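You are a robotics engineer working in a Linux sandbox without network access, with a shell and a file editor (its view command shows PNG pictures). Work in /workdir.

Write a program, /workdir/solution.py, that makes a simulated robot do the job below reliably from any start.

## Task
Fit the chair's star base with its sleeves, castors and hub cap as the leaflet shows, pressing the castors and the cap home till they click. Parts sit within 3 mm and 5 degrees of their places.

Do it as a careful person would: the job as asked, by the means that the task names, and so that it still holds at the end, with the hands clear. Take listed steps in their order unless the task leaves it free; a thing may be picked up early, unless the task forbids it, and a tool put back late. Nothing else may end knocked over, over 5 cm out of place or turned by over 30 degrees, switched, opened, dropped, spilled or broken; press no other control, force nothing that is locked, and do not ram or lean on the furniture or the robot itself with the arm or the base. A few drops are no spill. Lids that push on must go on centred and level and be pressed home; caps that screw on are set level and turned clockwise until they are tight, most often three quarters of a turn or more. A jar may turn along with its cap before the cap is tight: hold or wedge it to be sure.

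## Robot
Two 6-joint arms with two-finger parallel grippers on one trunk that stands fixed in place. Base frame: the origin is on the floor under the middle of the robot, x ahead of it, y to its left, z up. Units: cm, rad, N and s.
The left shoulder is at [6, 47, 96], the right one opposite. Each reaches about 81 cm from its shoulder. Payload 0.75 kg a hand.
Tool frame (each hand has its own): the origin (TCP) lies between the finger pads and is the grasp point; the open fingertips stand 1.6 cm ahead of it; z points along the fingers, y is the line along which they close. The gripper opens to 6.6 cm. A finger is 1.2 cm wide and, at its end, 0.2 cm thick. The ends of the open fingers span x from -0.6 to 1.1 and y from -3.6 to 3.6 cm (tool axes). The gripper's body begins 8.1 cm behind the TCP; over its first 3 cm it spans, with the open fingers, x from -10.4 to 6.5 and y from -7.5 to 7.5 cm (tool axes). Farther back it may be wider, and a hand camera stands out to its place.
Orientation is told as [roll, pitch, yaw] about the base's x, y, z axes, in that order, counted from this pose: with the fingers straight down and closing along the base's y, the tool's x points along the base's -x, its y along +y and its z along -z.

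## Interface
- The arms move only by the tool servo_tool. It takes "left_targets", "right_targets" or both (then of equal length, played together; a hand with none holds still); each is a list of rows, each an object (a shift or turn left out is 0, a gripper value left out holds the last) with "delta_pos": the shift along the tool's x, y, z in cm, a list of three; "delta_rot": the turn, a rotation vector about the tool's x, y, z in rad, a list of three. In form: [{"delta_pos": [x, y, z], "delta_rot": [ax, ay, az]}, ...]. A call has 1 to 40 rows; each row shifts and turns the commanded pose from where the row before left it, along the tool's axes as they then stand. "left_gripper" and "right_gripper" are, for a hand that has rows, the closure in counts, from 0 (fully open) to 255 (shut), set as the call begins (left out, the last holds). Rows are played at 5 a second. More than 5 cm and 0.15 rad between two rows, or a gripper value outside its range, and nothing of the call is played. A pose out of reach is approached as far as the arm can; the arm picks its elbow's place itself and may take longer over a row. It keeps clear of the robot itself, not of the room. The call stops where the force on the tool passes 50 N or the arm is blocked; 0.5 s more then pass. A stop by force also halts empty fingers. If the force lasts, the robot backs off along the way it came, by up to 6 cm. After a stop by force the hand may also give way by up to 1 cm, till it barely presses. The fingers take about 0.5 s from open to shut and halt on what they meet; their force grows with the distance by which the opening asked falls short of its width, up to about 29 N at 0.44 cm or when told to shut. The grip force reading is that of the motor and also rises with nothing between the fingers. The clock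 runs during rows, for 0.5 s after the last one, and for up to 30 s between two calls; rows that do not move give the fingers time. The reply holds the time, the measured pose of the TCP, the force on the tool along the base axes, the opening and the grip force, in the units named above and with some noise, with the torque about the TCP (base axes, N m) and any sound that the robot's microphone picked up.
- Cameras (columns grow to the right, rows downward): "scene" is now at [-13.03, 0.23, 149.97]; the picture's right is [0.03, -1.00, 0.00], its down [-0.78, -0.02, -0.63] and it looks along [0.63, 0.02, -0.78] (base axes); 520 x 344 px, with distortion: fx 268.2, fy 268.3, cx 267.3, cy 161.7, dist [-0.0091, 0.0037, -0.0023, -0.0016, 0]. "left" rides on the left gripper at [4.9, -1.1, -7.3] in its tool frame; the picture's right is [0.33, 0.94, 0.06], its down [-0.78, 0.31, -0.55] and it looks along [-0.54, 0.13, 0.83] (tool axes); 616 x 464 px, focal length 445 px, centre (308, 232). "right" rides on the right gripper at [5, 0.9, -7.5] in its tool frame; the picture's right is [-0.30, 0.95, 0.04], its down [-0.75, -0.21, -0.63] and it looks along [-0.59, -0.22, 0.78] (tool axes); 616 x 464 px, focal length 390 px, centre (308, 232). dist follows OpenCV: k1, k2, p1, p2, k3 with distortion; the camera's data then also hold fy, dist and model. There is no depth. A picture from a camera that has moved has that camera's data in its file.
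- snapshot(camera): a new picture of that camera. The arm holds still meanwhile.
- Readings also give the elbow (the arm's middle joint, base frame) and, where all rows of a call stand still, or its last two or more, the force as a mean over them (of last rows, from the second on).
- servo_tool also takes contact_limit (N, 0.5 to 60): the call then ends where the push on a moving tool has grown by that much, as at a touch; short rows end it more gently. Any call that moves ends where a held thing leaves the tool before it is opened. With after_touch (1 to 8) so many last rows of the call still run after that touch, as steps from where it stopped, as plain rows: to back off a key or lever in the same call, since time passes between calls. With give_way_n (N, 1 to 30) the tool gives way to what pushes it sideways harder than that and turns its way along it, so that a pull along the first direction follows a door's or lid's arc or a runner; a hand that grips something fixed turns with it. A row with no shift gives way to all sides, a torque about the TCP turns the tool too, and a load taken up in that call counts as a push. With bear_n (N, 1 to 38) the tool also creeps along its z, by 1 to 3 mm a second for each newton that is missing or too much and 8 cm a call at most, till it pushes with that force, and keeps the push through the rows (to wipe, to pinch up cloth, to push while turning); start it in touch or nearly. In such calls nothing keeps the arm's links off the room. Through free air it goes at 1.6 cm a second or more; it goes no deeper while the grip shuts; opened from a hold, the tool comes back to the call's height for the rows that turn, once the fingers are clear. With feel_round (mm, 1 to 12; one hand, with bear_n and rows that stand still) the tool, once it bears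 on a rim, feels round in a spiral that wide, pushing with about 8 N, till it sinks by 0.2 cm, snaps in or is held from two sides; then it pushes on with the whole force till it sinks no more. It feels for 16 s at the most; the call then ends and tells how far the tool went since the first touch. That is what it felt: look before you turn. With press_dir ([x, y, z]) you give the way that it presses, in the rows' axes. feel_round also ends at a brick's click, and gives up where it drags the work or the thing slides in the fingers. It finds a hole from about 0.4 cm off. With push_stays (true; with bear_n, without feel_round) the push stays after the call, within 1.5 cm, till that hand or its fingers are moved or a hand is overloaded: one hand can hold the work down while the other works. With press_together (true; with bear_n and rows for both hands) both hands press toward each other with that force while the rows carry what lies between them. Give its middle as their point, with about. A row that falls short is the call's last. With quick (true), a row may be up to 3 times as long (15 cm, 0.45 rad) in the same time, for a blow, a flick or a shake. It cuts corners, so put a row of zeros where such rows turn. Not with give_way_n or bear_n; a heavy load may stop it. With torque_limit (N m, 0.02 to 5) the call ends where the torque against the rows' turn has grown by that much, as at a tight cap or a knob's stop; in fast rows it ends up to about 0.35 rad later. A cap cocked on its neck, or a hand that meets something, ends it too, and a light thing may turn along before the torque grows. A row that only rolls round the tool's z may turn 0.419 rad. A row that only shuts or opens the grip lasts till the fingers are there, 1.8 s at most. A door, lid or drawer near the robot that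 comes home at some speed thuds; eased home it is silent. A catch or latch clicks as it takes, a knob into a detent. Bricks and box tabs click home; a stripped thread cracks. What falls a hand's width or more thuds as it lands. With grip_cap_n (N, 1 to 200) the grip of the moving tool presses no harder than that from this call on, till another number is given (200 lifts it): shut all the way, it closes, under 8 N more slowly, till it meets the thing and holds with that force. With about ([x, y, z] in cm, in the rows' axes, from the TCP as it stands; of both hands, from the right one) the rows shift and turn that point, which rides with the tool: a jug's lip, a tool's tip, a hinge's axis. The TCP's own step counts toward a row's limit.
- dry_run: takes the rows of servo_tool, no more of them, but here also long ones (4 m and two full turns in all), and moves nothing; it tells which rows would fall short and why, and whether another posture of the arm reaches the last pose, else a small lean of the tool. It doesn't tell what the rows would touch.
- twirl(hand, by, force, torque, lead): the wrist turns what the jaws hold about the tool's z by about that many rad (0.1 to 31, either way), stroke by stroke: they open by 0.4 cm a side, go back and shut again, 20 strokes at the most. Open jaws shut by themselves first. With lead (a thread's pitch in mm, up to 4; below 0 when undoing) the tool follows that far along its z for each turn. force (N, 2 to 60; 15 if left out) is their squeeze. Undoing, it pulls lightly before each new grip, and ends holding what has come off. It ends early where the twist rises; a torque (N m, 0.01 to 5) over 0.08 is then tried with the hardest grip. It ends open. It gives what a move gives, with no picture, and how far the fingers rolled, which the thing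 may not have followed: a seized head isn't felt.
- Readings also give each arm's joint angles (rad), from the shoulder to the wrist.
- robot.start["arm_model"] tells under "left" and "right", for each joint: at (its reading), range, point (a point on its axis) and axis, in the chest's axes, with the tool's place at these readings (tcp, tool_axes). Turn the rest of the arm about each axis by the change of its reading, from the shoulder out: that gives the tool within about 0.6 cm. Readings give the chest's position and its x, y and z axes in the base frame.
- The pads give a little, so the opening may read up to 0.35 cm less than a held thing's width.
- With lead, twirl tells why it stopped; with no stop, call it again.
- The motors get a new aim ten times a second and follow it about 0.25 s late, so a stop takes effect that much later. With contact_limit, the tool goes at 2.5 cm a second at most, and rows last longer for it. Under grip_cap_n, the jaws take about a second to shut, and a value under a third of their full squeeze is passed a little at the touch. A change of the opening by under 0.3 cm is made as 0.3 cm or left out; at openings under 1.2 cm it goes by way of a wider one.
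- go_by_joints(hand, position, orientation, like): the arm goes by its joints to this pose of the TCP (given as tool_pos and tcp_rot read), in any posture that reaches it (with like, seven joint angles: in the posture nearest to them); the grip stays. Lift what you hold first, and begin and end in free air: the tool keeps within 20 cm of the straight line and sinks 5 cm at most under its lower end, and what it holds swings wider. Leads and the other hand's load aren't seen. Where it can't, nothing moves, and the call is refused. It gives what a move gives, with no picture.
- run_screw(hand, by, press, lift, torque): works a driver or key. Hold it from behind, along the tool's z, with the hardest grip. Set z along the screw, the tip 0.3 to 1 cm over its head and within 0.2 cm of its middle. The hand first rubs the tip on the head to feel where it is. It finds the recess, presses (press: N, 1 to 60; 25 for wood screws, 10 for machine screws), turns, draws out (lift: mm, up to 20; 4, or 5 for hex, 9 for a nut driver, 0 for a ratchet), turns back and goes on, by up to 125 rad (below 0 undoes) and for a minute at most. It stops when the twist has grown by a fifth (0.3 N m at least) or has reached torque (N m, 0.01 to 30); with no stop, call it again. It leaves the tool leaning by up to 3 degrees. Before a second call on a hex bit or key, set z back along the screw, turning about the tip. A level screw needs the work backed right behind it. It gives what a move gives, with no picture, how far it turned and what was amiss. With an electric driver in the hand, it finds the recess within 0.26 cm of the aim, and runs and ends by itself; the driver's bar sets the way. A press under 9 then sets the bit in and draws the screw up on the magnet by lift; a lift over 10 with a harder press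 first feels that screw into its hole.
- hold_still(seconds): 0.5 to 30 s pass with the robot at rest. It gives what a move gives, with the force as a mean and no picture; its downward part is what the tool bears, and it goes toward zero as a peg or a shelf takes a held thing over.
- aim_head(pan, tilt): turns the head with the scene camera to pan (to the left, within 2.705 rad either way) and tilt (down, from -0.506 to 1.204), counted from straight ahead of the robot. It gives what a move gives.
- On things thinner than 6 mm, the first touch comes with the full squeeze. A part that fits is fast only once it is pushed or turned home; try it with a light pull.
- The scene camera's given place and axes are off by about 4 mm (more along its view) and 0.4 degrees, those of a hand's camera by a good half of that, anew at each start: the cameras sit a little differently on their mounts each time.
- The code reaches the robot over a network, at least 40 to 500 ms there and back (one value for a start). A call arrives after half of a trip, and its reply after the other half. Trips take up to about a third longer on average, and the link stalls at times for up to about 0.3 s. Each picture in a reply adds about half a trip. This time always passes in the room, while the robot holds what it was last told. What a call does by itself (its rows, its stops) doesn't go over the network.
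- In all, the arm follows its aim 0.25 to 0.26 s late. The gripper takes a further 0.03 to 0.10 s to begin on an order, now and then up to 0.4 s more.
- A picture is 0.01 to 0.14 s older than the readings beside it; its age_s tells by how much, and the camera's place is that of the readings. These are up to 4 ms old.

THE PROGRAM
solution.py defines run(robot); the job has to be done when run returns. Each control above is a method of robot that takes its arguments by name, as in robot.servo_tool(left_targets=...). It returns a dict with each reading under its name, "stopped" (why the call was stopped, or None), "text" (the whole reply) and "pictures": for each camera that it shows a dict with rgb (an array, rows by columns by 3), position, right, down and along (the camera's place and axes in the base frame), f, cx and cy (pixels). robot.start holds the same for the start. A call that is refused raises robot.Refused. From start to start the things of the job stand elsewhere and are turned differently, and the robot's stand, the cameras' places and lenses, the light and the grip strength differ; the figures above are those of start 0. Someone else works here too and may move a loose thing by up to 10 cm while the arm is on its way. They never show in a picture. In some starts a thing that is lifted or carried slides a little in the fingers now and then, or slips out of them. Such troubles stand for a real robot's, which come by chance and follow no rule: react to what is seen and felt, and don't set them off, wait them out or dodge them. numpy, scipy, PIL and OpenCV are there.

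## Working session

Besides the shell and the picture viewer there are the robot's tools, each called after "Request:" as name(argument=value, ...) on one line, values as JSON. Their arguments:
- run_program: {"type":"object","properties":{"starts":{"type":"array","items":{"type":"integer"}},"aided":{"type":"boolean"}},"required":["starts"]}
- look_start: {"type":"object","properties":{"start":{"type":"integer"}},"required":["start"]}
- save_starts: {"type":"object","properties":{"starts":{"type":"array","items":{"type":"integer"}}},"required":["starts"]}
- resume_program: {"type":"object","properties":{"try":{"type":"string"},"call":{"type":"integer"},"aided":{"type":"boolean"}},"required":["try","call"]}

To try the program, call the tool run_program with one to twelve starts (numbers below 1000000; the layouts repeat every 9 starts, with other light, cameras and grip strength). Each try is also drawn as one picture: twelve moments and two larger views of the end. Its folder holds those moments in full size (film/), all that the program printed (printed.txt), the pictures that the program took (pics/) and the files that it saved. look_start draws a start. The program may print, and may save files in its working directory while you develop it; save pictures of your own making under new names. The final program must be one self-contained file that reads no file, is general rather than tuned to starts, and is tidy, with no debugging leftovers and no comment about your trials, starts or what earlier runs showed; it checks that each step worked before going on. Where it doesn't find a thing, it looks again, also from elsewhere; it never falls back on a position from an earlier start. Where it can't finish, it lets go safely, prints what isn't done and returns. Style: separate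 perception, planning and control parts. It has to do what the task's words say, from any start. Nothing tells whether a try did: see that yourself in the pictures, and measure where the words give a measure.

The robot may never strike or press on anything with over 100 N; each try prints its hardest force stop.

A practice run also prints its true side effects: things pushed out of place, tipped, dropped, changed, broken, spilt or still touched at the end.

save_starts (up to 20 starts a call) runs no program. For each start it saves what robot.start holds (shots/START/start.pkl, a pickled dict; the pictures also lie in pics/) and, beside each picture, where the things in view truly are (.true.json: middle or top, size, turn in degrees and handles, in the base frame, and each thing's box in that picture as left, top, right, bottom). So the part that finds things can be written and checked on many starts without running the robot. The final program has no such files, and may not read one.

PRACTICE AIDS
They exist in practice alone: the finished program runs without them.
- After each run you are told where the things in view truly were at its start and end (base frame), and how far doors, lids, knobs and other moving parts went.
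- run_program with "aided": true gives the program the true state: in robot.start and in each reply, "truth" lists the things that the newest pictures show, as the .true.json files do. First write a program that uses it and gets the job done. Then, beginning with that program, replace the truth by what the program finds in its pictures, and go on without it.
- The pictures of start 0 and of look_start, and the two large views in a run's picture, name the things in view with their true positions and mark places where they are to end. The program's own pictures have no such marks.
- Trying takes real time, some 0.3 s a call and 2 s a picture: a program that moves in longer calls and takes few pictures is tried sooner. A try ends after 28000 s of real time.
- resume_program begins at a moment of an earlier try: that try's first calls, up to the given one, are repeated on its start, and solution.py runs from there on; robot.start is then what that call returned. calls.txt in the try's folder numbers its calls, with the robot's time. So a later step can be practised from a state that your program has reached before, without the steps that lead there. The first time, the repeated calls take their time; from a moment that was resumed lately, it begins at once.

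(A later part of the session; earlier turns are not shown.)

```bash
cd /workdir && cat src/10_geometry.py src/20_shapes.py
```

```text
"""Fit a chair's star base with its five sleeves, five castors and hub cap.

The parts go on in the leaflet's order.  Both hands turn the base on the table to bring
each leg within reach.  Lengths are in cm, angles in rad; a pose is a 4 x 4 matrix.
"""
from collections import namedtuple
from copy import copy
from dataclasses import dataclass
from itertools import product

import cv2
import numpy as np
from scipy.spatial import ConvexHull
from scipy.spatial.transform import Rotation

SIDES = ("left", "right")
OPEN_GAP = 6.6


class Trouble(Exception):
    """A step did not work."""


# ======================================================================================
# Geometry
# ======================================================================================

DOWN = np.diag([-1.0, 1.0, -1.0, 1.0])  # the tool with its fingers straight down


def pose(position=(0, 0, 0), rotation=None):
    result = np.eye(4)
    result[:3, 3] = position
    if rotation is not None:
        result[:3, :3] = rotation
    return result


def shift(x=0.0, y=0.0, z=0.0):
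    return pose((x, y, z))


def turn(x=0.0, y=0.0, z=0.0):
    """The pose that turns by a rotation vector."""
    return pose(rotation=cv2.Rodrigues(np.array([x, y, z], float))[0])


def nudge(step):
    """The pose of a shift and a rotation vector, given as six numbers."""
    return pose(step[:3], cv2.Rodrigues(np.array(step[3:], float))[0])


def hand_pose(position, yaw=0.0, tilt=0.0):
    """A tool that faces along yaw, its fingers tilted forward from straight down."""
    return pose(position) @ turn(z=yaw) @ turn(y=-tilt) @ DOWN


def scaled(frame, factor):
    return pose(frame[:3, 3] * factor, frame[:3, :3])


def inverse(frame):
    return pose(-frame[:3, 3] @ frame[:3, :3], frame[:3, :3].T)


def step_between(first, second):
    """The shift and rotation vector, in the axes of first, that lead to second."""
    change = inverse(first) @ second
    return np.r_[change[:3, 3], Rotation.from_matrix(change[:3, :3]).as_rotvec()]


def moved(frame, points):
    return np.asarray(points, float) @ frame[:3, :3].T + frame[:3, 3]


def unit(vectors):
    return vectors / np.maximum(np.linalg.norm(vectors, axis=-1, keepdims=True), 1e-9)


def wrapped(angle):
    return (angle + np.pi) % (2 * np.pi) - np.pi


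def heading(vector):
    return np.arctan2(vector[1], vector[0])


def apart(first, second):
    """The distance between two points as seen from above."""
    return np.hypot(first[0] - second[0], first[1] - second[1])


def lean(frame):
    """The angle between a pose's z and the vertical."""
    return np.arccos(np.clip(frame[2, 2], -1, 1))


def line(first, second, stride=3.0, swing=0.12):
    """Evenly spaced poses that lead from first (left out) to second."""
    step = step_between(first, second)
    count = int(np.ceil(max(np.linalg.norm(step[:3]) / stride, np.linalg.norm(step[3:]) / swing, 1)))
    return [first @ nudge(step * (i + 1) / count) for i in range(count)]


class Linkage:
    """Kinematics of one arm: waist, shoulder, elbow, forearm roll, wrist pitch, wrist roll."""

    JOINTS = [0, 1, 3, 4, 5, 6]
    NEUTRAL_AXES = np.eye(3)[[2, 1, 1, 2, 1, 2]]

    def __init__(self, model, chest):
        points, axes = np.array(model["point"]), np.array(model["axis"])
        back, neutral, self.signs = np.eye(4), [], np.ones(6)
        for i, j in enumerate(self.JOINTS):
            neutral.append(moved(back, points[j]))
            self.signs[i] = np.sign(back[:3, :3] @ axes[j] @ self.NEUTRAL_AXES[i])
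            back = back @ pose(points[j]) @ turn(*(-model["at"][j] * axes[j])) @ pose(-points[j])
        self.shoulder = np.round(chest, 1) + points[1]
        self.upper = (neutral[2] - neutral[1]) * [1, 0, 1]
        self.fore = np.linalg.norm(points[5] - points[3])
        self.hand = np.linalg.norm(model["tcp"] - points[5])
        self.limits = np.sort(np.array(model["range"])[self.JOINTS] * self.signs[:, None], axis=1)

    def frames(self, q):
        """The frames at the six joints and at the tool."""
        links = (self.shoulder, (0, 0, 0), self.upper, (0, 0, self.fore), (0, 0, 0), (0, 0, 0))
        chain, frame = [], np.eye(4)
        for link, axis, angle in zip(links, self.NEUTRAL_AXES, q):
            frame = frame @ pose(link, cv2.Rodrigues(axis * angle)[0])
            chain.append(frame)
        return chain + [frame @ shift(z=self.hand)]

    def forward(self, q):
        return self.frames(q)[-1]

    def levers(self, q, point):
        """The joints' torques (N m) for each newton that a point of the tool pushes down with."""
        *joints, tool = self.frames(q)
        return np.array([np.cross(moved(tool, point) - frame[:3, 3], frame[:3, :3] @ axis)[2] / 100
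                         for frame, axis in zip(joints, self.NEUTRAL_AXES)])

    def wrist(self, tool):
        """From the shoulder to the wrist."""
        return tool[:3, 3] - self.hand * tool[:3, 2] - self.shoulder

    def solve(self, tool):
        """The joint angles, elbow up, that put the tool at a pose."""
        wrist, upper = self.wrist(tool), np.linalg.norm(self.upper)
        crank = np.arctan2(self.upper[0], self.upper[2])
        bend = np.arccos(np.clip((wrist @ wrist - upper**2 - self.fore**2) / (2 * upper * self.fore), -1, 1))
        rise = np.arctan2(self.fore * np.sin(bend), upper + self.fore * np.cos(bend))
        waist, elbow = heading(wrist), bend + crank
        shoulder = np.arctan2(np.hypot(*wrist[:2]), wrist[2]) - rise - crank
        rest = (turn(z=waist) @ turn(y=shoulder + elbow)).T @ tool
        return np.array([waist, shoulder, elbow, heading(rest[:, 2]), lean(rest),
                         np.arctan2(rest[2, 1], -rest[2, 0])])

    def overhang(self, q):
        """How far, in m, the wrist stands out from the shoulder; the arm sags with it."""
        return (self.upper[0] * np.cos(q[1]) + self.upper[2] * np.sin(q[1])
                + self.fore * np.sin(q[1] + q[2])) / 100

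    def as_read(self, q):
        """Joint angles in the form that the robot uses."""
        return np.insert(q * self.signs, 2, 0.0).tolist()


# ======================================================================================
# The shapes of the parts, at their nominal size
# ======================================================================================

# An edge's tone tells whether its inside is the paler side, the darker side or either.
PALE, DARK, EITHER = range(3)
TONE_MIXES = np.array([[0.0, 0.0, 1.0], [-0.8, -0.2, 0.0]], np.float32)


class Piece:
    """A convex solid, or a flat face seen from one side.  Its outline is looked for if it has a tone."""

    def __init__(self, corners, tone=None, facing=None):
        self.corners, self.tone, self.facing = np.array(corners, float), tone, facing
        self.middle = (self.corners.min(0) + self.corners.max(0)) / 2
        self.radius = np.linalg.norm(self.corners - self.middle, axis=1).max()
        if facing is None:
            self.walls = np.unique(ConvexHull(self.corners).equations.round(5), axis=0)

    def placed(self, frame):
        facing = None if self.facing is None else frame[:3, :3] @ self.facing
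        return Piece(moved(frame, self.corners), self.tone, facing)

    def distance(self, points):
        """About how far the nearest of some points is from this solid; below zero inside."""
        return (points @ self.walls[:, :3].T + self.walls[:, 3]).max(1).min()

    def hides(self, eye, points, margin):
        """Which points lie in or behind this solid, grown by a margin, as seen from the eye."""
        rays = points - eye
        hidden = np.linalg.norm(np.cross(unit(rays), self.middle - eye), axis=1) < self.radius + margin
        if hidden.any():
            room = margin - self.walls[:, :3] @ eye - self.walls[:, 3]
            rate = rays[hidden] @ self.walls[:, :3].T + 1e-12
            enter = np.where(rate < 0, room / rate, 0).max(1)
            leave = np.where(rate > 0, room / rate, 1).min(1)
            hidden[hidden] = enter < np.minimum(leave, 1)
        return hidden


def circle(radius, height, count=48):
    angles = np.arange(count) * 2 * np.pi / count
    return np.c_[radius * np.cos(angles), radius * np.sin(angles), np.full(count, height)]


def lathed(profile, tone=None):
    """A solid about z through (radius, height) pairs."""
    return Piece(np.vstack([circle(*ring) for ring in profile]), tone)


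def disc(radius, height, tone, side=1):
    return Piece(circle(radius, height), tone, np.array([0, 0, side], float))


def placed(shape, frame):
    return [piece.placed(frame) for piece in shape]


def solids(shape):
    return [piece for piece in shape if piece.facing is None]


# The base has its origin on the table under the hub and its first leg along x.
LEG_STEP = 2 * np.pi / 5
LEG_LENGTH, LEG_TOP, SOCKET_TOP, HUB_TOP, BEVEL = 24.0, 2.83, 3.99, 5.1, 0.21


def leg_half_width(radius):
    return 2.489 - 0.0462 * radius


def base_shape():
    edge = np.array([[r, side * leg_half_width(r), LEG_TOP] for r in np.linspace(3.2, 22.9, 11) for side in (1, -1)])
    socket = [lathed([(1.85, 0), (1.85, SOCKET_TOP)]), disc(1.85, SOCKET_TOP, PALE), disc(0.805, SOCKET_TOP, DARK)]
    leg = [Piece(edge, PALE, np.array([0, 0, 1.0])), Piece(np.vstack([edge, edge * [1, 1, 0]]))]
    leg += placed(socket, shift(LEG_LENGTH))
    hub = [lathed([(4.116, 0), (4.116, HUB_TOP - 0.25)]), disc(4.116, HUB_TOP, PALE), disc(2.403, HUB_TOP, DARK)]
    return hub + [piece for i in range(5) for piece in placed(leg, turn(z=i * LEG_STEP))]


# A part has its origin on its axis, in the face that it rests on when it is home.
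SLEEVE_TOP = 0.95
AXLE = np.array([1.5, 0.0, 3.43])


def sleeve_shape():
    return [lathed([(1.174, 0), (1.174, 0.755), (1.15, 0.78)], PALE), disc(0.553, 0.78, DARK),
            lathed([(0.7, -2.15), (0.8, -2.0), (0.8, 0.1)], PALE)]


def castor_shape():
    wheel = [lathed([(2.443, 0.917), (2.443, 2.02), (2.112, 2.197)], EITHER), disc(1.746, 2.215, DARK)]
    profile = [(1.476, 4.82), (3.36, 4.12), (3.4, 2.2), (1.5, 1.0), (-0.9, 1.0), (-0.9, 3.15)]
    housing = [(x, y, z) for x, z in profile for y in (-0.573, 0.573)]
    body = [Piece(housing), Piece(housing[:4], EITHER, np.array([0.35, 0, 0.94])),
            lathed([(1.0, 0.137), (1.0, 2.2)], EITHER), lathed([(1.05, 1.8), (1.05, 2.3)]),
            lathed([(0.35, -2.3), (0.55, -2.05), (0.55, 0.2)])]
    return body + [piece for side in (1, -1) for piece in placed(wheel, pose(AXLE) @ turn(side * np.pi / 2))]


def cap_shape():
    return [lathed([(2.817, 0), (2.817, 0.97), (2.547, 1.245), (1.2, 1.418)], EITHER), disc(2.817, 0.97, EITHER),
            lathed([(2.225, -0.773), (2.368, -0.63), (2.368, 0.1)])]


def all_round(rests, count, arc=2 * np.pi):
    return [turn(z=i * arc / count) @ rest for rest in rests for i in range(count)]


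@dataclass(frozen=True, eq=False)
class Kind:
    name: str
    count: int
    shape: list
    rests: list                 # the poses in which it stands ready, from the table's top
    radius: float
    middle: tuple = (0, 0, 0)
    foot: float = 0.0           # how deep it goes into its seat
    grip: tuple = (0, 0, 0)     # where the fingertips hold it
    width: float = 0.0          # its width there
    crown: tuple = (0, 0, 0)    # where a fingertip can bear on it from above
    tilt: float = 0.1           # the hand's tilt at which its camera sees enough of it
    is_round: bool = False
    clicks: bool = False


RACK_TOP, BLOCK_TOP = 1.18, 3.0
BASE = Kind("base", 1, base_shape(), all_round([pose()], 28, LEG_STEP), 25.9, grip=(LEG_LENGTH, 0, 2.0), width=3.7)
SLEEVE = Kind("sleeve", 5, sleeve_shape(), [shift(z=2.15 + RACK_TOP), shift(z=2.15)], 1.2, middle=(0, 0, 0.4),
              foot=2.15, grip=(0, 0, 0.0), width=2.3, crown=(0, 0.8, SLEEVE_TOP), is_round=True)
CASTOR = Kind("castor", 5, castor_shape(), all_round([shift(z=BLOCK_TOP) @ turn(y=0.07)], 24), 3.0, middle=AXLE,
              foot=2.3, grip=(0.7, 0, 2.75), width=4.5, crown=(1.1, 1.4, 5.85), tilt=0.3, clicks=True)
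CAP = Kind("cap", 1, cap_shape(), [shift(z=0.773)], 2.85, middle=(0, 0, 0.5),
           foot=0.773, grip=(0, 0, 0.25), width=5.6, crown=(0, 0.6, 1.42), is_round=True, clicks=True)

FINGERTIP = np.array([0.5, 0.0, 1.6])      # midway between the fingers' ends, in the tool's frame
FINGER_CORNER = np.array([1.0, 0.0, 1.6])  # their lowest point when the hand tilts forward


def fingers_shape(gap):
    """Both fingers, in the tool's frame."""
    finger = np.array([[0.03, -0.13, 1.32], [1.11, -0.12, 1.33], [-2.23, 0.49, -5.0], [2.25, 2.81, -5.0],
                       [0.95, 0.1, 1.34], [-2.0, 2.8, -5.0], [2.0, 0.5, -5.0]])
    return [Piece((finger + [0, gap / 2, 0]) * [1, side, 1], DARK) for side in (1, -1)]
```

```bash
cd /workdir && cat src/30_vision.py src/35_belief.py
```

```text
# ======================================================================================
# Perception: matching shapes to the edges in a picture
# ======================================================================================

Outline = namedtuple("Outline", "points pixels normals tones")
Match = namedtuple("Match", "step information support count")


def camera_pose(picture):
    axes = np.array([picture["right"], picture["down"], picture["along"]]).T
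    return pose(picture["position"], Rotation.from_matrix(axes).as_matrix())


class View:
    """A picture with its lens, and the arms' joint angles and finger gaps when it was taken."""

    def __init__(self, camera, picture, joints, gaps):
        self.camera, self.joints, self.gaps, self.told = camera, joints, gaps, camera_pose(picture)
        self.focal = np.array([picture["f"], picture.get("fy", picture["f"])])
        self.centre = np.array([picture["cx"], picture["cy"]]) - 0.5
        self.distortion = picture.get("dist")
        self.rgb = cv2.GaussianBlur(np.asarray(picture["rgb"], np.float32), (0, 0), 0.8)
        self.size = np.array(self.rgb.shape[1::-1])
        self.clear = np.zeros(self.rgb.shape[:2], np.uint8)
        self.clear[3:-3, 3:-3] = 1
        self._slopes = {}

    def project(self, points):
        """The pixels of points in the camera's frame."""
        flat = points[..., :2] / np.maximum(points[..., 2:], 0.2)
        if self.distortion is not None:
            k1, k2, p1, p2, k3 = self.distortion
            square = np.minimum((flat**2).sum(-1, keepdims=True), 4.0)
            radial = 1 + square * (k1 + square * (k2 + square * k3))
            flat = flat * (radial + 2 * (flat @ [p2, p1])[..., None]) + square * [p2, p1]
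        return flat * self.focal + self.centre

    def cells(self, pixels):
        cell = np.clip(np.rint(pixels), 0, self.size - 1).astype(int)
        return cell[..., 1], cell[..., 0]

    def shows(self, pixels):
        return self.clear[self.cells(pixels)] > 0

    def without(self, shape, frame):
        """This view less the part of it that a shape covers."""
        view = copy(self)
        view.clear, view._slopes = self.clear.copy(), {}
        for piece in shape:
            hull = cv2.convexHull(np.rint(self.project(moved(frame, piece.corners))).astype(np.int32))
            cv2.fillConvexPoly(view.clear, hull, 0)
            cv2.polylines(view.clear, [hull], True, 0, 12)
        return view

    def slopes(self, blur):
        """For each tone the outward normal of the edge at each pixel, with faint and strong edges made more alike."""
        if blur not in self._slopes:
            down, right = np.gradient(cv2.GaussianBlur(self.rgb, (0, 0), blur), axis=(0, 1))
            fall = -(right + 1j * down)
            tones = np.dstack([fall @ TONE_MIXES.T, np.sqrt((fall**2).sum(-1))])
            tones *= self.clear[..., None] / (np.abs(tones) + 7.0 / blur)
            tones[..., EITHER] *= tones[..., EITHER] / (np.abs(tones[..., EITHER]) + 1e-6)
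            self._slopes[blur] = tones
        return self._slopes[blur]

    def edges_near(self, outline, reach):
        """Along each normal: how far off the best edge lies, and its strength."""
        offsets = np.arange(-reach - 1, reach + 1.01, 0.5)
        sideways = outline.normals[:, ::-1] * [1, -1]
        spots = outline.pixels[:, None] + offsets[:, None] * outline.normals[:, None]
        profile = np.mean([cv2.remap(self.rgb, np.float32(spots + aside * sideways[:, None]), None, cv2.INTER_LINEAR,
                                     borderMode=cv2.BORDER_REPLICATE) for aside in (-1.2, 0.0, 1.2)], axis=0)
        fall = profile[:, :-2] - profile[:, 2:]
        fall = np.dstack([fall @ TONE_MIXES.T, 0.8 * np.linalg.norm(fall, axis=-1)])[np.arange(len(fall)), :, outline.tones]
        before, here, after, offsets = fall[:, :-2], fall[:, 1:-1], fall[:, 2:], offsets[2:-2]
        peaks = np.where((here >= before) & (here >= after), np.maximum(here, 0), 0)
        best = np.arange(len(peaks)), (np.sqrt(peaks) * np.exp(-0.5 * (offsets / reach)**2)).argmax(1)
        bend = np.minimum(before[best] - 2 * here[best] + after[best], -1e-6)
        return offsets[best[1]] + np.clip(0.25 * (before[best] - after[best]) / bend, -0.25, 0.25), peaks[best]


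def piece_outline(view, piece, frame, spacing):
    """Points round a piece's silhouette (in its own frame) and their outward normals in the picture."""
    corners = piece.corners[moved(frame, piece.corners)[:, 2] > 1.0]
    if len(corners) < 3:
        return np.zeros((0, 3)), np.zeros((0, 2))
    seen = moved(frame, corners)
    pixels = view.project(seen)
    start = cv2.convexHull(pixels.astype(np.float32), returnPoints=False)[:, 0]
    end = np.roll(start, -1)
    sides = pixels[end] - pixels[start]
    marks = np.r_[0, np.cumsum(np.linalg.norm(sides, axis=1))]
    count = int(np.clip(marks[-1] / spacing, 10, 600))
    along = np.interp((np.arange(count) + 0.5) * marks[-1] / count, marks, np.arange(len(marks)))
    side = np.minimum(along.astype(int), len(start) - 1)
    near, far = (1 + side - along) / seen[start[side], 2], (along - side) / seen[end[side], 2]
    share = (far / (near + far))[:, None]
    normals = unit(sides[side][:, ::-1] * [1, -1])
    normals *= np.sign(((pixels[start[side]] - pixels[start].mean(0)) * normals).sum(1))[:, None]
    return corners[start[side]] * (1 - share) + corners[end[side]] * share, normals


def whole_outline(view, shape, frame, spacing=5.0):
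    """The edges that a shape at a pose (camera frame) turns to the camera."""
    eye = inverse(frame)[:3, 3]
    pieces = [piece for piece in shape if piece.tone is not None
              and (piece.facing is None or piece.facing @ unit(eye - piece.middle) > 0.12)]
    traced = [piece_outline(view, piece, frame, spacing) for piece in pieces]
    points = np.vstack([np.zeros((0, 3))] + [trace[0] for trace in traced])
    normals = np.vstack([np.zeros((0, 2))] + [trace[1] for trace in traced])
    tones = np.array([piece.tone for piece, trace in zip(pieces, traced) for _ in trace[0]], int)
    keep = np.ones(len(points), bool)
    for piece in solids(shape):
        keep[keep] = ~piece.hides(eye, points[keep], -0.02)
    return Outline(points[keep], view.project(moved(frame, points[keep])), normals[keep], tones[keep])


def outline_of(view, shape, frame, screens=(), spacing=5.0):
    """The edges that a picture would show of a shape.  Screens are (shape, pose) that may hide it."""
    outline = whole_outline(view, shape, frame, spacing)
    keep = view.shows(outline.pixels)
    for other, other_frame in screens:
        back = inverse(other_frame)
        theirs = moved(back @ frame, outline.points)
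        for piece in solids(other):
            keep[keep] = ~piece.hides(back[:3, 3], theirs[keep], 0.08)
    return Outline(*(field[keep] for field in outline))


def likeness(view, outline, trials, blur):
    """How well an outline meets the picture's edges, for many trial places (camera frame) of its points."""
    normals = outline.normals @ [1, -1j]
    rows, columns = view.cells(view.project(trials))
    return (view.slopes(blur)[rows, columns, outline.tones] @ normals**(1 + (outline.tones == EITHER))).real / len(normals)


def thinned(outline, count):
    return Outline(*(field[::len(outline.points) // count + 1] for field in outline))


def rough_step(view, outline, frame, doubt):
    """Search the poses that the doubt (a covariance) allows, from coarse to fine."""
    chance = np.random.default_rng(0)
    outline, spread = thinned(outline, 160), np.linalg.cholesky(doubt)
    coarsest = float(np.clip(np.rint(np.ptp(outline.pixels, axis=0).max() / 50), 1, 4))
    best = np.zeros((1, 6))
    for width, count, blur in ((1.3, 4000, coarsest), (0.4, 1500, coarsest), (0.2, 1000, min(coarsest, 2.0)),
                               (0.08, 800, min(coarsest, 2.0))):
        draws = best[chance.integers(len(best), size=count)] + width * chance.normal(size=(count, 6)) @ spread.T
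        draws = np.vstack([best, draws])
        oddness = (np.linalg.solve(spread, draws.T)**2).sum(0)
        trials = outline.points @ Rotation.from_rotvec(-draws[:, 3:]).as_matrix() + draws[:, None, :3]
        best = draws[np.argsort(0.002 * oddness - likeness(view, outline, moved(frame, trials), blur))[:12]]
    return best[0]


def match(view, shape, frame, doubt, screens=()):
    """Fit a shape to the picture's edges, starting from a pose (camera frame) with a covariance."""
    nothing = Match(np.zeros(6), np.zeros((6, 6)), 0.0, 0)
    outline = outline_of(view, shape, frame, screens)
    if len(outline.points) < 12:
        return nothing
    step = rough_step(view, outline, frame, doubt)
    prior = np.linalg.inv(doubt)
    spacing = float(np.clip(len(outline.points) / 60, 2.5, 6))
    for reach in (6.0, 4.0, 3.0, 2.0, 2.0):
        here = frame @ nudge(step)
        outline = outline_of(view, shape, here, screens, spacing)
        if len(outline.points) < 12:
            return nothing
        offsets, strength = view.edges_near(outline, reach)
        rates = np.array([((view.project(moved(frame @ nudge(step + probe), outline.points)) - outline.pixels)
                           * outline.normals).sum(1) / 1e-4 for probe in 1e-4 * np.eye(6)]).T
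        change = np.zeros(6)
        for _ in range(5):
            misses = offsets - rates @ change
            weights = np.clip(strength - 1.0, 0, 3) / 3 / (1 + (misses * 4 / reach)**2) * (2 / reach)**2
            swelling = rates.T @ weights  # blur may move all edges outward alike
            information = rates.T @ (rates * weights[:, None]) - np.outer(swelling, swelling) / (weights.sum() + 25)
            pull = rates.T @ (weights * offsets) - swelling * (weights @ offsets) / (weights.sum() + 25)
            change = np.linalg.solve(information + prior, pull - prior @ step)
        step = step + change
    met = (np.abs(offsets - rates @ change) < 1.3) & (strength > 1.5)
    return Match(step, information, met.mean(), len(met))


def likely_poses(view, kind, rests, ground, radius):
    """Poses on the ground (a pose in the camera's frame), within a radius, where a kind may be; best first."""
    tile = float(np.clip(3 * kind.radius, 9, 2 * radius))
    ticks = tile * np.arange(-np.rint(radius / tile), np.rint(radius / tile) + 1)
    found = []
    for x, y in product(ticks, ticks):
        corners = moved(ground @ shift(x, y, rests[0][2, 3]), circle(0.45 * tile, 0, 6))
        if np.hypot(x, y) > radius + tile / 2 or not view.shows(view.project(corners)).any():
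            continue
        pixel = max(corners[:, 2].mean(), 12) / view.focal[0]
        blur = float(np.clip(np.rint(kind.radius / pixel / 12), 2, 3))
        offsets = np.arange(-tile / 2, tile / 2, blur * pixel)
        grid = np.dstack(np.meshgrid(offsets, offsets, 0)).reshape(-1, 3)
        for rest in rests:
            frame = ground @ shift(x, y) @ rest
            outline = thinned(whole_outline(view, kind.shape, frame), 80)
            if len(outline.points) < 12:
                continue
            scores = likeness(view, outline, moved(frame, outline.points) + (grid @ ground[:3, :3].T)[:, None], blur)
            tops = cv2.dilate(scores.reshape(len(offsets), -1), np.ones((9, 9))).ravel()
            found += [(scores[i], pose(grid[i] + [x, y, 0]) @ rest) for i in np.flatnonzero(scores >= np.maximum(tops, 0.2))]
    best = []
    for _, frame in sorted(found, key=lambda entry: -entry[0]):
        if all(apart(moved(frame, kind.middle), moved(other, kind.middle)) > 1.3 * kind.radius for other in best):
            best.append(frame)
    return best


# ======================================================================================
# Perception: what is known of the robot's errors and the things' poses
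# ======================================================================================

class Belief:
    """A Kalman filter over named groups of numbers."""

    def __init__(self):
        self.mean, self.cov, self.slots = np.zeros(0), np.zeros((0, 0)), {}

    def __getitem__(self, name):
        return self.mean[self.slots[name]]

    def reset(self, name, spread, mean=0.0):
        """Start a group afresh, unrelated to the others."""
        if name not in self.slots:
            self.slots[name] = np.arange(len(spread)) + len(self.mean)
            self.mean, self.cov = np.pad(self.mean, (0, len(spread))), np.pad(self.cov, (0, len(spread)))
        self.fade(name, 0.0, spread)
        self.mean[self.slots[name]] = mean

    def widen(self, name, spread):
        self.cov[self.slots[name], self.slots[name]] += np.square(spread)

    def fade(self, name, kept, spread):
        """Let a group drift back toward zero mean and its full spread."""
        slot = self.slots[name]
        self.mean[slot] *= kept
        self.cov[slot] *= kept
        self.cov[:, slot] *= kept
        self.widen(name, np.sqrt(1 - kept**2) * np.asarray(spread))

    def linearise(self, function, names):
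        """A pose that depends on some groups, and its rates of change with all numbers."""
        value, rates = function(), np.zeros((6, len(self.mean)))
        for index in np.concatenate([self.slots[name] for name in names]):
            self.mean[index] += 1e-5
            rates[:, index] = step_between(value, function()) / 1e-5
            self.mean[index] -= 1e-5
        return value, rates

    def absorb(self, rates, doubt, found):
        """Take in a match that was made under the given doubt."""
        gain = self.cov @ rates.T @ np.linalg.inv(doubt)
        self.mean += gain @ found.step
        self.cov -= gain @ (doubt - np.linalg.inv(np.linalg.inv(doubt) + found.information)) @ gain.T
        self.cov = (self.cov + self.cov.T) / 2


class Thing:
    """The base or a part.  Its carrier is None (the table), a hand's side or the base."""

    def __init__(self, kind):
        self.kind, self.carrier, self.anchor = kind, None, np.eye(4)


class World:
    """The true poses of the tools, cameras and things, as far as the pictures have shown them."""

    OFFSETS = [0.02, 0.02, 0.025, 0.045, 0.045, 0.06, 0.015]  # each joint's zero, and the shoulder's sag
    WOBBLE = [0.0008, 0.001, 0.0012, 0.0015, 0.0015, 0.002]   # play that changes with the posture
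    MOUNT = [0.2, 0.2, 0.3, 0.003, 0.003, 0.003]
    SAG = 0.01

    def __init__(self, start, linkages):
        self.linkages, self.belief = linkages, Belief()
        self.base, self.things, self.holders = Thing(BASE), [], []
        self.mounts = {side: inverse(read_pose(start, side)) @ camera_pose(start["pictures"][side]) for side in SIDES}
        self.belief.reset("size", [0.035], 1.0)
        self.belief.reset("table", [1.5], linkages["left"].shoulder[2] - 22.0)
        self.belief.reset("scene", [0.4, 0.4, 0.8, 0.007, 0.007, 0.007])
        for side in SIDES:
            self.belief.reset(("offsets", side), self.OFFSETS)
            self.belief.reset(("wobble", side), self.WOBBLE)
            self.belief.reset(("mount", side), self.MOUNT)

    @property
    def size(self):
        """The parts' size against their nominal one."""
        return self.belief["size"][0]

    @property
    def table(self):
        return self.belief["table"][0]

    def sized(self, point):
        return self.size * np.array(point, float)

    def joint_errors(self, side, q):
        """True joint angles less the ones that are read."""
        offsets = self.belief["offsets", side]
        errors = offsets[:6] + self.belief["wobble", side]
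        errors[1] += (self.SAG + offsets[6]) * self.linkages[side].overhang(q)
        return errors

    def tool(self, side, q):
        return self.linkages[side].forward(q + self.joint_errors(side, q))

    def note_motion(self, side, change):
        self.belief.fade(("wobble", side), 0.98 * np.exp(-np.abs(change).max() / 0.4), self.WOBBLE)
        self.belief.widen(("offsets", side), np.full(7, 0.0006 * np.sqrt(np.abs(change).max())))

    def mount(self, side):
        return self.mounts[side] @ nudge(self.belief["mount", side])

    def camera(self, view):
        if view.camera == "scene":
            return view.told @ nudge(self.belief["scene"])
        return self.tool(view.camera, view.joints[view.camera]) @ self.mount(view.camera)

    def carrier_pose(self, carrier, joints=None):
        if carrier is None:
            return shift(z=self.table)
        return self.tool(carrier, joints[carrier]) if carrier in SIDES else self.where(carrier)

    def local(self, thing):
        """A thing's pose on its carrier."""
        step = self.belief[thing]
        middle = pose(thing.anchor[:3, 3] + step[:3], (turn(*step[3:]) @ thing.anchor)[:3, :3])
        return middle @ pose(-self.sized(thing.kind.middle))

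    def where(self, thing, joints=None):
        return self.carrier_pose(thing.carrier, joints) @ self.local(thing)

    def middle(self, thing):
        return moved(self.where(thing), self.sized(thing.kind.middle))

    def loose(self, kind):
        return [thing for thing in self.things if thing.kind is kind and thing.carrier is None]

    def missing(self, kind):
        return kind.count - sum(thing.kind is kind for thing in self.things)

    def put(self, thing, carrier, local, spread):
        """Set a thing's pose on a carrier; the spread is about its middle, in the carrier's axes."""
        thing.carrier, thing.anchor = carrier, local @ pose(self.sized(thing.kind.middle))
        self.belief.reset(thing, spread)
        if thing not in self.things:
            self.things.append(thing)

    def forget(self, thing):
        self.things.remove(thing)

    def nominal(self, frame):
        """A pose in the camera's frame, scaled so that a part of nominal size looks the same."""
        return scaled(frame, 1 / self.size)

    def seen_at(self, thing, view):
        return self.nominal(inverse(self.camera(view)) @ self.where(thing, view.joints))

    def screens(self, view, thing):
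        """What may hide a thing in a view."""
        screens = [(other.kind.shape, self.seen_at(other, view)) for other in self.things if other is not thing]
        for side in SIDES:
            tool = inverse(self.camera(view)) @ self.tool(side, view.joints[side])
            screens.append((fingers_shape(view.gaps[side] / self.size), self.nominal(tool)))
        return screens

    def beyond_fingers(self, view):
        if view.camera == "scene":
            return view
        return view.without(fingers_shape(view.gaps[view.camera]), inverse(self.mount(view.camera)))

    def see_fingers(self, view):
        """Correct a hand camera's place on its hand by the fingers' outline."""
        frame, rates = self.belief.linearise(lambda: inverse(self.mount(view.camera)), [("mount", view.camera)])
        doubt = rates @ self.belief.cov @ rates.T + np.diag([0.03, 0.03, 0.05, 1e-3, 1e-3, 1e-3])**2
        found = match(view, fingers_shape(view.gaps[view.camera]), frame, doubt)
        if found.support > 0.5:
            self.belief.absorb(rates, doubt, found)
        return found.support > 0.5

    def see(self, thing, view, enough=0.6):
        """Look for a thing where it is believed to be; if it is there, correct the belief."""
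        names = ["size", "table", "scene", thing] + [thing.carrier] * isinstance(thing.carrier, Thing)
        names += product(("offsets", "wobble", "mount"), {view.camera, thing.carrier} & set(SIDES))
        frame, rates = self.belief.linearise(lambda: self.seen_at(thing, view), names)
        doubt = rates @ self.belief.cov @ rates.T + np.diag([0.012] * 3 + [0.01 / thing.kind.radius] * 3)**2
        free = view if thing.carrier == view.camera else self.beyond_fingers(view)
        found = match(free, thing.kind.shape, frame, doubt, self.screens(view, thing))
        if found.support < enough or found.count < 35:
            return False
        self.belief.absorb(rates, doubt, found)
        return True

    def sightings(self, kind, view, rests, centre, radius):
        """Poses near a point of the table where a picture may show a thing of this kind."""
        ground = shift(centre[0], centre[1], self.table)
        seen = self.nominal(inverse(self.camera(view)) @ ground)
        return [ground @ scaled(frame, self.size)
                for frame in likely_poses(self.beyond_fingers(view), kind, rests, seen, radius)]

    def discover_base(self, view, centre, radius):
        """Search a picture for the base.  Its legs keep their numbers; the first starts out toward the robot."""
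        first_leg = heading(self.where(self.base)[:, 0]) if self.base in self.things else np.pi
        for frame in self.sightings(BASE, view, BASE.rests, centre, radius)[:1]:
            legs_on = np.rint(wrapped(first_leg - heading(frame[:, 0])) / LEG_STEP)
            self.put(self.base, None, shift(z=-self.table) @ frame @ turn(z=legs_on * LEG_STEP), [2, 2, 0, 0, 0, 0.04])
            return self.see(self.base, view, 0.5)
        return False

    def discover_parts(self, kind, view, rests, centre, radius):
        """Search a picture for parts of a kind that are not known yet."""
        part = Thing(kind)
        for frame in self.sightings(kind, view, rests, centre, radius)[:8]:
            if self.missing(kind) and self.room_at([moved(frame, self.sized(kind.middle))]) > 0.3 * kind.radius:
                self.put(part, None, shift(z=-self.table) @ frame, [0.5, 0.5, 0.5, 0.01, 0.01, 0.12 * (not kind.is_round)])
                if self.see(part, view, 0.75):
                    part = Thing(kind)
                else:
                    self.forget(part)

    def note_rack(self):
        """Mark the room that the sleeves' rack and its pegs may take up."""
        places = [self.middle(sleeve) * [1, 1, 0] for sleeve in self.loose(SLEEVE)]
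        if places:
            self.holders.append(Piece(np.vstack([place + circle(3.8, self.table + z, 12) for place in places for z in (-2, 2.3)])))

    def room_at(self, points, ignored=None):
        """About how far some points keep from the things that no hand holds."""
        return self.size * min((piece.distance(moved(inverse(frame), points) / self.size)
                                for thing in self.things if thing is not ignored and thing.carrier not in SIDES
                                for frame in [self.where(thing)] for piece in solids(thing.kind.shape)), default=np.inf)
```

```bash
cd /workdir && cat dev/b.sh dev/debug.py dev/trace.py dev/res.py dev/ed.py; ls runs | tail -20; grep -E "TURN|HOLD|MISS|WORKING|!!| NO " runs/016_start103/printed.txt | head -60
```

```text
cd /workdir; cat src/[1-8]*.py > dev/final.py; cat dev/final.py dev/debug.py dev/trace.py $@ > dev/fw.py; cp dev/fw.py solution.py; python3 -c "import solution"

# ---- development wrapper
import pickle, time, traceback
np.set_printoptions(suppress=True, precision=2, linewidth=200)
class Spy:
    def __init__(s, robot): s.r=robot; s.start=robot.start; s.Refused=robot.Refused; s.log=[('start',{},robot.start)]; s.last=robot.start; s.truth=robot.start.get('truth'); s.sees=[]; s.moves=[]
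    def __getattr__(s, name):
        def f(**k):
            r=getattr(s.r,name)(**k)
            small=dict(r); small['pictures']={c:{**p,'rgb':None} for c,p in r.get('pictures',{}).items()}
            s.log.append((name,k,small)); s.truth=r.get('truth')
            if 't' in r: s.last=r
            return r
        return f
SPY=None
KNOWN=('t:','_tool_pos','_tcp_rot','_wrist_force','_ft_torque','_finger_gap','_grasp_force','_joint angles','_elbow','joints allow','chest ','head pan','_mean force','stops so far')
def extra(r): return [l for l in r['text'].split('\n') if not (l.startswith('t:') or any(k in l.split(':')[0] for k in KNOWN[1:]))]
def say(*a): print(f'[{len(SPY.log)-1} {SPY.last["t"]:.0f}s]',*a)
_match=match
def match(view,shape,frame,doubt,screens=()):
    m=_match(view,shape,frame,doubt,screens)
    if SPY is not None:
        o=outline_of(view,shape,frame@nudge(m.step),screens,4.0)
        SPY.sees.append(dict(call=getattr(view,'call',None),camera=view.camera,n=len(shape),frame=frame,doubt=doubt,step=m.step,support=m.support,count=m.count,pixels=o.pixels.astype(np.float32)))
    return m
_vinit=View.__init__
def _v(s,*a):
    _vinit(s,*a); s.call=len(SPY.log)-1 if SPY else None
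View.__init__=_v
def spied(robot,body):
    global SPY
    SPY=Spy(robot)
    try: body(SPY)
    except Exception: print(traceback.format_exc()[-1500:])
    finally: pickle.dump((SPY.log,SPY.sees),open('log.pkl','wb')); np.save('moves.npy',np.array(SPY.moves))

# ---- tracing
def wrap(cls,name,after=None,before=None):
    f=getattr(cls,name)
    def g(s,*a,**k):
        if before: before(s,*a,**k)
        t=time.process_time(); r=f(s,*a,**k); CPU[name]=CPU.get(name,0)+time.process_time()-t
        if after: after(s,r,*a,**k)
        return r
    setattr(cls,name,g)
CPU={}
NAMES={'sleeve':'castor sleeve','castor':'twin castor','cap':'hub cap','base':'star base'}
def _see(w,ok,th,view,*a):
    s=SPY.sees[-1]; s['kind']=th.kind.name; s['ok']=ok; W=w.where(th,view.joints); ex=''
    s['carrier']='hand' if th.carrier in SIDES else 'table' if th.carrier is None else 'base'
    if th.carrier is not None: L=w.local(th); ex=f'local {L[:3,3]} up {np.degrees(np.arcsin(L[:2,2]))}'
    say('   see',th.kind.name,s['carrier'],view.camera,'ok' if ok else 'NO',round(s['support'],2),s['count'],'step',s['step'][:3],np.degrees(s['step'][3:]).round(1),'at',W[:3,3],'yaw %.1f'%np.degrees(heading(W[:,0])),ex)
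wrap(World,'see',_see)
wrap(World,'see_fingers',lambda w,r,v: say('   fingers',round(SPY.sees[-1]['support'],2),w.belief['mount',v.camera][:3]))
def _call(rig,r,control,**k):
    e=extra(r)
    if r['stopped'] or e: say('  !!',control,r['stopped'] or '',*e)
wrap(Rig,'call',_call)
def _follow(rig,r,paths,push=0.0,**k):
    for s,p in paths.items():
        a=rig.arms[s]; SPY.moves.append(np.r_[len(SPY.log)-1,s=='left',len(paths),push,a.linkage.overhang(a.q),a.way,a.linkage.solve(a.aim)-a.q,rig.readings_for(s,p[-1])-a.q,a.q])
        T=rig.tool(s); g=p[-1]; say('  ',s,len(p),'to',g[:3,3].round(1),'err',T[:3,3]-g[:3,3],'rot %.1f'%np.degrees(np.linalg.norm(step_between(g,T)[3:])),f'push {push}' if push else '','F',rig.arms[s].force.round(0),'gap',rig.arms[s].gap)
wrap(Rig,'follow',_follow)
wrap(Planner,'grasp',lambda p,g,side,part,seat: say('GRASP',seat.name,p.world.middle(part),'tilt %.0f'%np.degrees(np.pi-lean(g.hold)),'yaw %.0f'%np.degrees(heading(-(p.world.where(part)@g.hold)[:,0])),'seat yaw %.0f'%np.degrees(g.yaw)))
wrap(Planner,'working_pose',lambda p,f: say('WORKING',f[:3,3],np.degrees(heading(f[:,0])),'hub',p.world.middle(p.world.base),'size',p.world.size,[(t.kind.name,p.world.middle(t).round(1).tolist()) for t in p.world.things]))
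wrap(Planner,'turning_hold',lambda p,h,side,*a: say('HOLD',side,'tilt %.0f'%np.degrees(np.pi-lean(h))))
wrap(Fitter,'height_over',lambda f,h,part,seat: say('HEIGHT %.2f'%h,seat.name,'tip',(moved(f.world.where(part,f.rig.joints()),[0,0,-part.kind.foot*f.world.size])-f.planner.seat_point(seat))[:2]))
wrap(Fitter,'make_sure',lambda f,r,side,part,seat,*a: say('HOME',seat.name,f.world.local(part)[:3,3]-f.world.sized(seat.point),'lean %.1f'%np.degrees(lean(f.world.local(part)))))
wrap(Fitter,'turn_base',None,lambda f,*a: say('TURN',*a))
wrap(Fitter,'drag_base',lambda f,r,legs,way,goal: say('MISS',f.world.local(f.world.base)[:2,3]-goal[:2,3],'%.1f'%np.degrees(step_between(goal,f.world.local(f.world.base))[5])))
wrap(World,'sightings'); wrap(Rig,'look')
KINDS={k.name:k for k in (BASE,SLEEVE,CASTOR,CAP)}
class _P(pickle.Pickler):
    def persistent_id(s,o):
        if isinstance(o,Kind): return 'kind '+o.name
        if isinstance(o,Spy): return 'robot'
        if isinstance(o,type) and globals().get(o.__name__) is o and o.__module__==__name__: return 'class '+o.__name__
class _U(pickle.Unpickler):
    def persistent_load(s,i): return SPY if i=='robot' else KINDS[i[5:]] if i.startswith('kind') else globals()[i[6:]]
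def checkpoint(f,*a):
    try:
        with open(f'ck_{len(SPY.log)-1}.pkl','wb') as h: _P(h).dump((f,a))
    except Exception as e: print('no checkpoint',e)
def restore(path): return _U(open(path,'rb')).load()
wrap(Fitter,'fit',None,checkpoint); wrap(Fitter,'turn_base',None,checkpoint); wrap(Fitter,'insert',None,checkpoint)
_run=run
def run(robot):
    spied(robot,_run); print('cpu',{k:round(v) for k,v in CPU.items() if v>2})

# ---- resume from a checkpoint
def _resume(robot):
    f,a=restore(CK)
    for arm in f.rig.arms.values():
        if not hasattr(arm,'trims'): arm.trims=np.zeros((2,6))
    try: BODY(f,*a)
    except Trouble as t: print('Stopped',t)
    f.stand_clear()
def run(robot): spied(robot,_resume)
def sub(f,a,b):
    s=open(f).read(); assert a in s,(f,a); open(f,'w').write(s.replace(a,b))
def between(f,a,b,new):
    s=open(f).read(); i=s.index(a); j=s.index(b,i) if b else len(s); open(f,'w').write(s[:i]+new+s[j:])
G,H,V,B,P,C,L,J=['/workdir/src/'+n+'.py' for n in('10_geometry','20_shapes','30_vision','35_belief','50_planning','60_control','70_scout','80_job')]
007_start1
008_start1
008_start12
008_start4
009_start1
010_start1
011_start1
012_start1
013_start1
014_start100
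014_start101
014_start102
014_start103
014_start104
014_start105
014_start106
014_start107
014_start99
015_start103
016_start103
[0 177s] TURN -1
[0 177s] HOLD left tilt 6
[0 177s] HOLD right tilt 6
[17 213s] MISS [1.35 2.67] 7.1
[17 213s] HOLD left tilt 6
[17 213s] HOLD right tilt 6
[34 243s] MISS [0.49 0.61] 1.6
[34 243s] TURN -1
[34 243s] HOLD left tilt 6
[34 243s] HOLD right tilt 6
[35 247s]   !! servo_tool  left hand out of reach, approached as far as the arm can: row 11 (row 11: the arm would meet the other arm; short by 1.5 cm and 0.052 rad)
[50 275s] MISS [0.62 0.39] 73.1
[50 275s] HOLD left tilt 6
[50 275s] HOLD right tilt 6
[68 308s] MISS [1.04 2.54] 5.9
[68 308s] HOLD left tilt 6
[68 308s] HOLD right tilt 6
[85 338s] MISS [0.86 1.28] 3.5
[85 338s] HOLD left tilt 6
[85 338s] HOLD right tilt 6
[102 368s] MISS [0.64 0.63] 2.0
[102 368s] TURN 1
[102 368s] HOLD left tilt 6
[102 368s] HOLD right tilt 6
[119 400s] MISS [ 1.49 -2.56] -7.0
[119 400s] HOLD left tilt 6
[119 400s] HOLD right tilt 6
[136 430s] MISS [ 1.   -0.98] -3.2
[136 430s] TURN 1
[136 430s] HOLD left tilt 6
[136 430s] HOLD right tilt 6
[153 467s] MISS [ 1.72 -2.97] -8.0
[153 467s] HOLD left tilt 6
[153 467s] HOLD right tilt 6
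[170 496s] MISS [ 1.15 -1.33] -4.1
[170 496s] HOLD left tilt 6
[170 496s] HOLD right tilt 6
[187 526s] MISS [ 0.83 -0.7 ] -2.2
```

```bash
cd /workdir && sed -n 1,75p runs/016_start103/printed.txt | cut -c1-220
```

```text
[0 177s] TURN -1
[0 177s] HOLD left tilt 6
[0 177s] HOLD right tilt 6
[1 182s]    left 14 to [23.2 -0.8 86.9] err [-0.18 -0.03 -0.19] rot 0.1  F [ 0. -0.  2.] gap 6.6
[2 182s]    see base table left ok 0.99 299 step [0.04 0.05 0.03] [ 0.1  0.3 -0.1] at [51.65  2.46 73.69] yaw 114.1 
[3 186s]    right 16 to [ 43.8 -25.9  83.2] err [-0.04  0.09  0.03] rot 0.5  F [2. 1. 2.] gap 6.6
[4 186s]    see base table right ok 0.91 334 step [ 0.   -0.16  0.17] [-0.2  0.1  0.1] at [51.7   2.5  73.69] yaw 114.2 
[5 190s]    left 12 to [28.4 -0.  80.8] err [ 0.04 -0.08 -0.27] rot 0.4  F [-3.  6.  2.] gap 6.6
[6 192s]    left 5 to [28.4 -0.  77.3] err [ 0.02 -0.05 -0.  ] rot 0.3  F [ 1. -2.  2.] gap 6.6
[7 195s]    right 11 to [ 47.1 -19.7  80.8] err [ 0.03  0.08 -0.15] rot 0.2  F [-6. -4.  0.] gap 6.6
[8 197s]    right 5 to [ 47.1 -19.7  77.3] err [0.1  0.17 0.11] rot 0.2  F [2. 1. 2.] gap 6.6
[10 202s]    left 15 to [43.4 22.1 77.3] err [-0.61 -0.13 -0.41] rot 2.0  F [-8.  2.  0.] gap 3.26
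[10 202s]    right 15 to [28.  -0.2 77.3] err [ 0.93 -0.28  0.07] rot 0.8  F [ 2. -3. -2.] gap 3.56
[12 207s]    left 6 to [42.8 22.  80.9] err [ 0.07 -0.08 -0.  ] rot 0.2  F [-1.  0. -4.] gap 6.56
[13 209s]    right 6 to [28.  -0.1 81.3] err [-0.02  0.13  0.01] rot 0.2  F [-1. -1. -3.] gap 6.56
[14 211s]    left 4 to [43.  26.7 84.9] err [0.02 0.05 0.1 ] rot 0.3  F [ 5. -3. -2.] gap 6.56
[15 211s]    see base table left ok 0.98 345 step [ 2.14  2.38 -0.02] [0.1 0.1 7.4] at [51.97  2.44 73.7 ] yaw 42.9 
[16 213s]    right 4 to [22.6  0.7 87.2] err [0.11 0.2  0.33] rot 0.4  F [ 2.  6. -1.] gap 6.56
[17 213s]    see base table right ok 0.93 345 step [-0.01  0.07 -0.24] [-0.   0.2  0.3] at [52.   2.5 73.7] yaw 43.1 
[17 213s] MISS [1.35 2.67] 7.1
[17 213s] HOLD left tilt 6
[17 213s] HOLD right tilt 6
[18 216s]    left 6 to [39.9 28.5 84.9] err [-0.04 -0.04  0.14] rot 0.3  F [ 1. -1.  2.] gap 6.56
[19 216s]    see base table left ok 0.99 298 step [ 0.01  0.   -0.02] [ 0.1 -0.  -0.1] at [52.03  2.49 73.71] yaw 43.0 
[20 218s]    right 3 to [22.7  0.7 87.2] err [-0.04  0.13 -0.08] rot 0.3  F [1. 1. 2.] gap 6.56
[21 218s]    see base table right ok 0.95 339 step [ 0.02 -0.06 -0.02] [ 0.  -0.   0.1] at [52.07  2.46 73.71] yaw 43.1 
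[22 221s]    left 10 to [42.1 23.7 80.8] err [-0.12 -0.04 -0.02] rot 0.3  F [-4.  2.  1.] gap 6.56
[23 223s]    left 5 to [42.1 23.7 77.3] err [-0.11  0.01 -0.05] rot 0.3  F [ 0. -0.  2.] gap 6.56
[24 227s]    right 14 to [29.6 -0.3 80.8] err [-0.02 -0.01  0.01] rot 0.1  F [-3. -7.  1.] gap 6.56
[25 229s]    right 6 to [29.6 -0.3 77.3] err [0.11 0.15 0.12] rot 0.4  F [2. 2. 2.] gap 6.56
[27 232s]    left 4 to [43.4 22.1 77.3] err [-0.1   0.36 -0.07] rot 1.1  F [-5.  6.  3.] gap 3.44
[27 232s]    right 4 to [28.  -0.2 77.3] err [0.6  0.05 0.08] rot 0.9  F [ 8.  9. -5.] gap 3.44
[29 237s]    left 6 to [43.3 22.5 81.2] err [-0.11 -0.03 -0.1 ] rot 0.3  F [-1.  0. -3.] gap 6.6
[30 239s]    right 6 to [28.  -0.1 81.4] err [0.05 0.27 0.06] rot 0.4  F [ 1.  2. -3.] gap 6.6
[31 241s]    left 4 to [41.6 27.5 84.9] err [-0.13  0.01  0.05] rot 0.1  F [ 5. -2. -2.] gap 6.6
[32 241s]    see base table left ok 0.99 301 step [ 0.35 -0.07 -0.07] [0.1 0.  0.7] at [51.2   0.44 73.72] yaw 37.5 
[33 243s]    right 5 to [21.8  1.5 88.2] err [-0.09  0.06  0.15] rot 0.4  F [-0. -1. -3.] gap 6.6
[34 243s]    see base table right ok 0.95 342 step [-0.06  0.06 -0.07] [0.  0.  0.1] at [51.15  0.44 73.72] yaw 37.6 
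[34 243s] MISS [0.49 0.61] 1.6
[34 243s] TURN -1
[34 243s] HOLD left tilt 6
[34 243s] HOLD right tilt 6
[35 247s]   !! servo_tool  left hand out of reach, approached as far as the arm can: row 11 (row 11: the arm would meet the other arm; short by 1.5 cm and 0.052 rad)
[35 247s]    left 15 to [22.5 -0.3 88. ] err [6.39 8.99 0.88] rot 22.5  F [-0.  8.  1.] gap 6.6
[36 247s]    see base table left ok 0.91 320 step [-0.32  0.11  0.01] [-0.1  0.1 -0.1] at [50.92  0.47 73.72] yaw 37.6 
[37 251s]    right 16 to [ 40.9 -27.2  83.2] err [ 0.06  0.22 -0.08] rot 0.4  F [2. 1. 2.] gap 6.6
[38 251s]    see base table right ok 0.9 346 step [ 0.45 -0.04  0.17] [-0.1 -0.2 -0. ] at [51.13  0.68 73.72] yaw 37.6 
[39 256s]    left 17 to [27.7  0.  80.8] err [-0.85 -1.4   0.41] rot 1.2  F [-3.  7.  0.] gap 6.6
[40 258s]    left 7 to [27.7  0.  77.3] err [-1.16 -2.04  2.36] rot 2.4  F [-7.  4. 26.] gap 6.6
[41 261s]    right 11 to [ 44.7 -21.   80.8] err [ 0.07 -0.06 -0.  ] rot 0.4  F [-6. -4.  0.] gap 6.6
[42 263s]    right 5 to [ 44.7 -21.   77.3] err [0.12 0.05 0.09] rot 0.4  F [1. 1. 2.] gap 6.6
[45 269s]    left 6 to [27.  -2.7 83.9] err [-0.64 -0.98  0.44] rot 1.2  F [ 0.  1. -3.] gap 6.6
[46 271s]    right 6 to [ 44.9 -21.   81.3] err [ 0.    0.13 -0.05] rot 0.1  F [-1. -1. -4.] gap 6.6
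[47 273s]    left 4 to [22.5 -0.1 89. ] err [-0.67 -1.04  0.34] rot 1.1  F [ 3. -8. -1.] gap 6.6
[48 273s]    see base table left ok 0.97 299 step [-0.07 -0.49  0.02] [-0.2  0.1 -0.4] at [51.33  0.46 73.73] yaw 37.3 
[49 275s]    right 4 to [ 41.1 -27.2  83.2] err [0.09 0.25 0.11] rot 0.5  F [ 5.  3. -2.] gap 6.6
[50 275s]    see base table right ok 0.92 351 step [-0.17 -0.2   0.07] [-0.  -0.  -0.3] at [51.28  0.23 73.74] yaw 37.1 
[50 275s] MISS [0.62 0.39] 73.1
[50 275s] HOLD left tilt 6
[50 275s] HOLD right tilt 6
[52 278s]    left 3 to [22.6 -0.3 87. ] err [ 0.03  0.01 -0.05] rot 0.1  F [ 0. -1.  2.] gap 6.6
[53 278s]    see base table left ok 0.99 296 step [0.12 0.07 0.01] [-0.   0.   0.1] at [51.31  0.34 73.74] yaw 37.1 
[54 281s]    right 7 to [ 41.  -27.2  83.3] err [ 0.06  0.1  -0.05] rot 0.4  F [1. 1. 2.] gap 6.6
[55 281s]    see base table right ok 0.91 350 step [-0.12 -0.08 -0.  ] [-0.  0. -0.] at [51.28  0.23 73.75] yaw 37.1 
[56 285s]    left 12 to [27.8 -0.2 80.8] err [ 0.02  0.07 -0.04] rot 0.2  F [-3.  7.  1.] gap 6.6
[57 287s]    left 5 to [27.8 -0.2 77.3] err [ 0.06 -0.    0.05] rot 0.3  F [ 1. -2.  2.] gap 6.6
[58 290s]    right 11 to [ 44.7 -21.4  80.8] err [ 0.09  0.17 -0.05] rot 0.4  F [-5. -3.  1.] gap 6.6
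[59 292s]    right 5 to [ 44.7 -21.4  77.3] err [0.08 0.24 0.1 ] rot 0.5  F [1. 1. 2.] gap 6.6
[61 298s]    left 14 to [43.4 22.1 77.3] err [-0.48  0.05 -0.47] rot 1.5  F [-9.  3.  0.] gap 3.24
[61 298s]    right 14 to [28.  -0.2 77.3] err [1.08 0.18 0.14] rot 1.1  F [ 2. -4.  0.] gap 3.52
[63 302s]    left 6 to [42.9 22.2 80.9] err [ 0.09  0.05 -0.07] rot 0.2  F [-0.  0. -4.] gap 6.6
[64 304s]    right 6 to [28.2  0.1 81.3] err [ 0.04 -0.01 -0.12] rot 0.3  F [-1. -1. -3.] gap 6.6
[65 306s]    left 4 to [43.  27.3 85. ] err [0.09 0.06 0.09] rot 0.3  F [ 5. -2. -2.] gap 6.6
[66 306s]    see base table left ok 0.97 340 step [-1.6   1.97 -0.08] [-0.   0.1  5.8] at [51.72  2.39 73.75] yaw -30.3 
[67 308s]    right 5 to [22.3  1.3 88.3] err [-0.09  0.11 -0.11] rot 0.1  F [ 0. -1. -3.] gap 6.6
```

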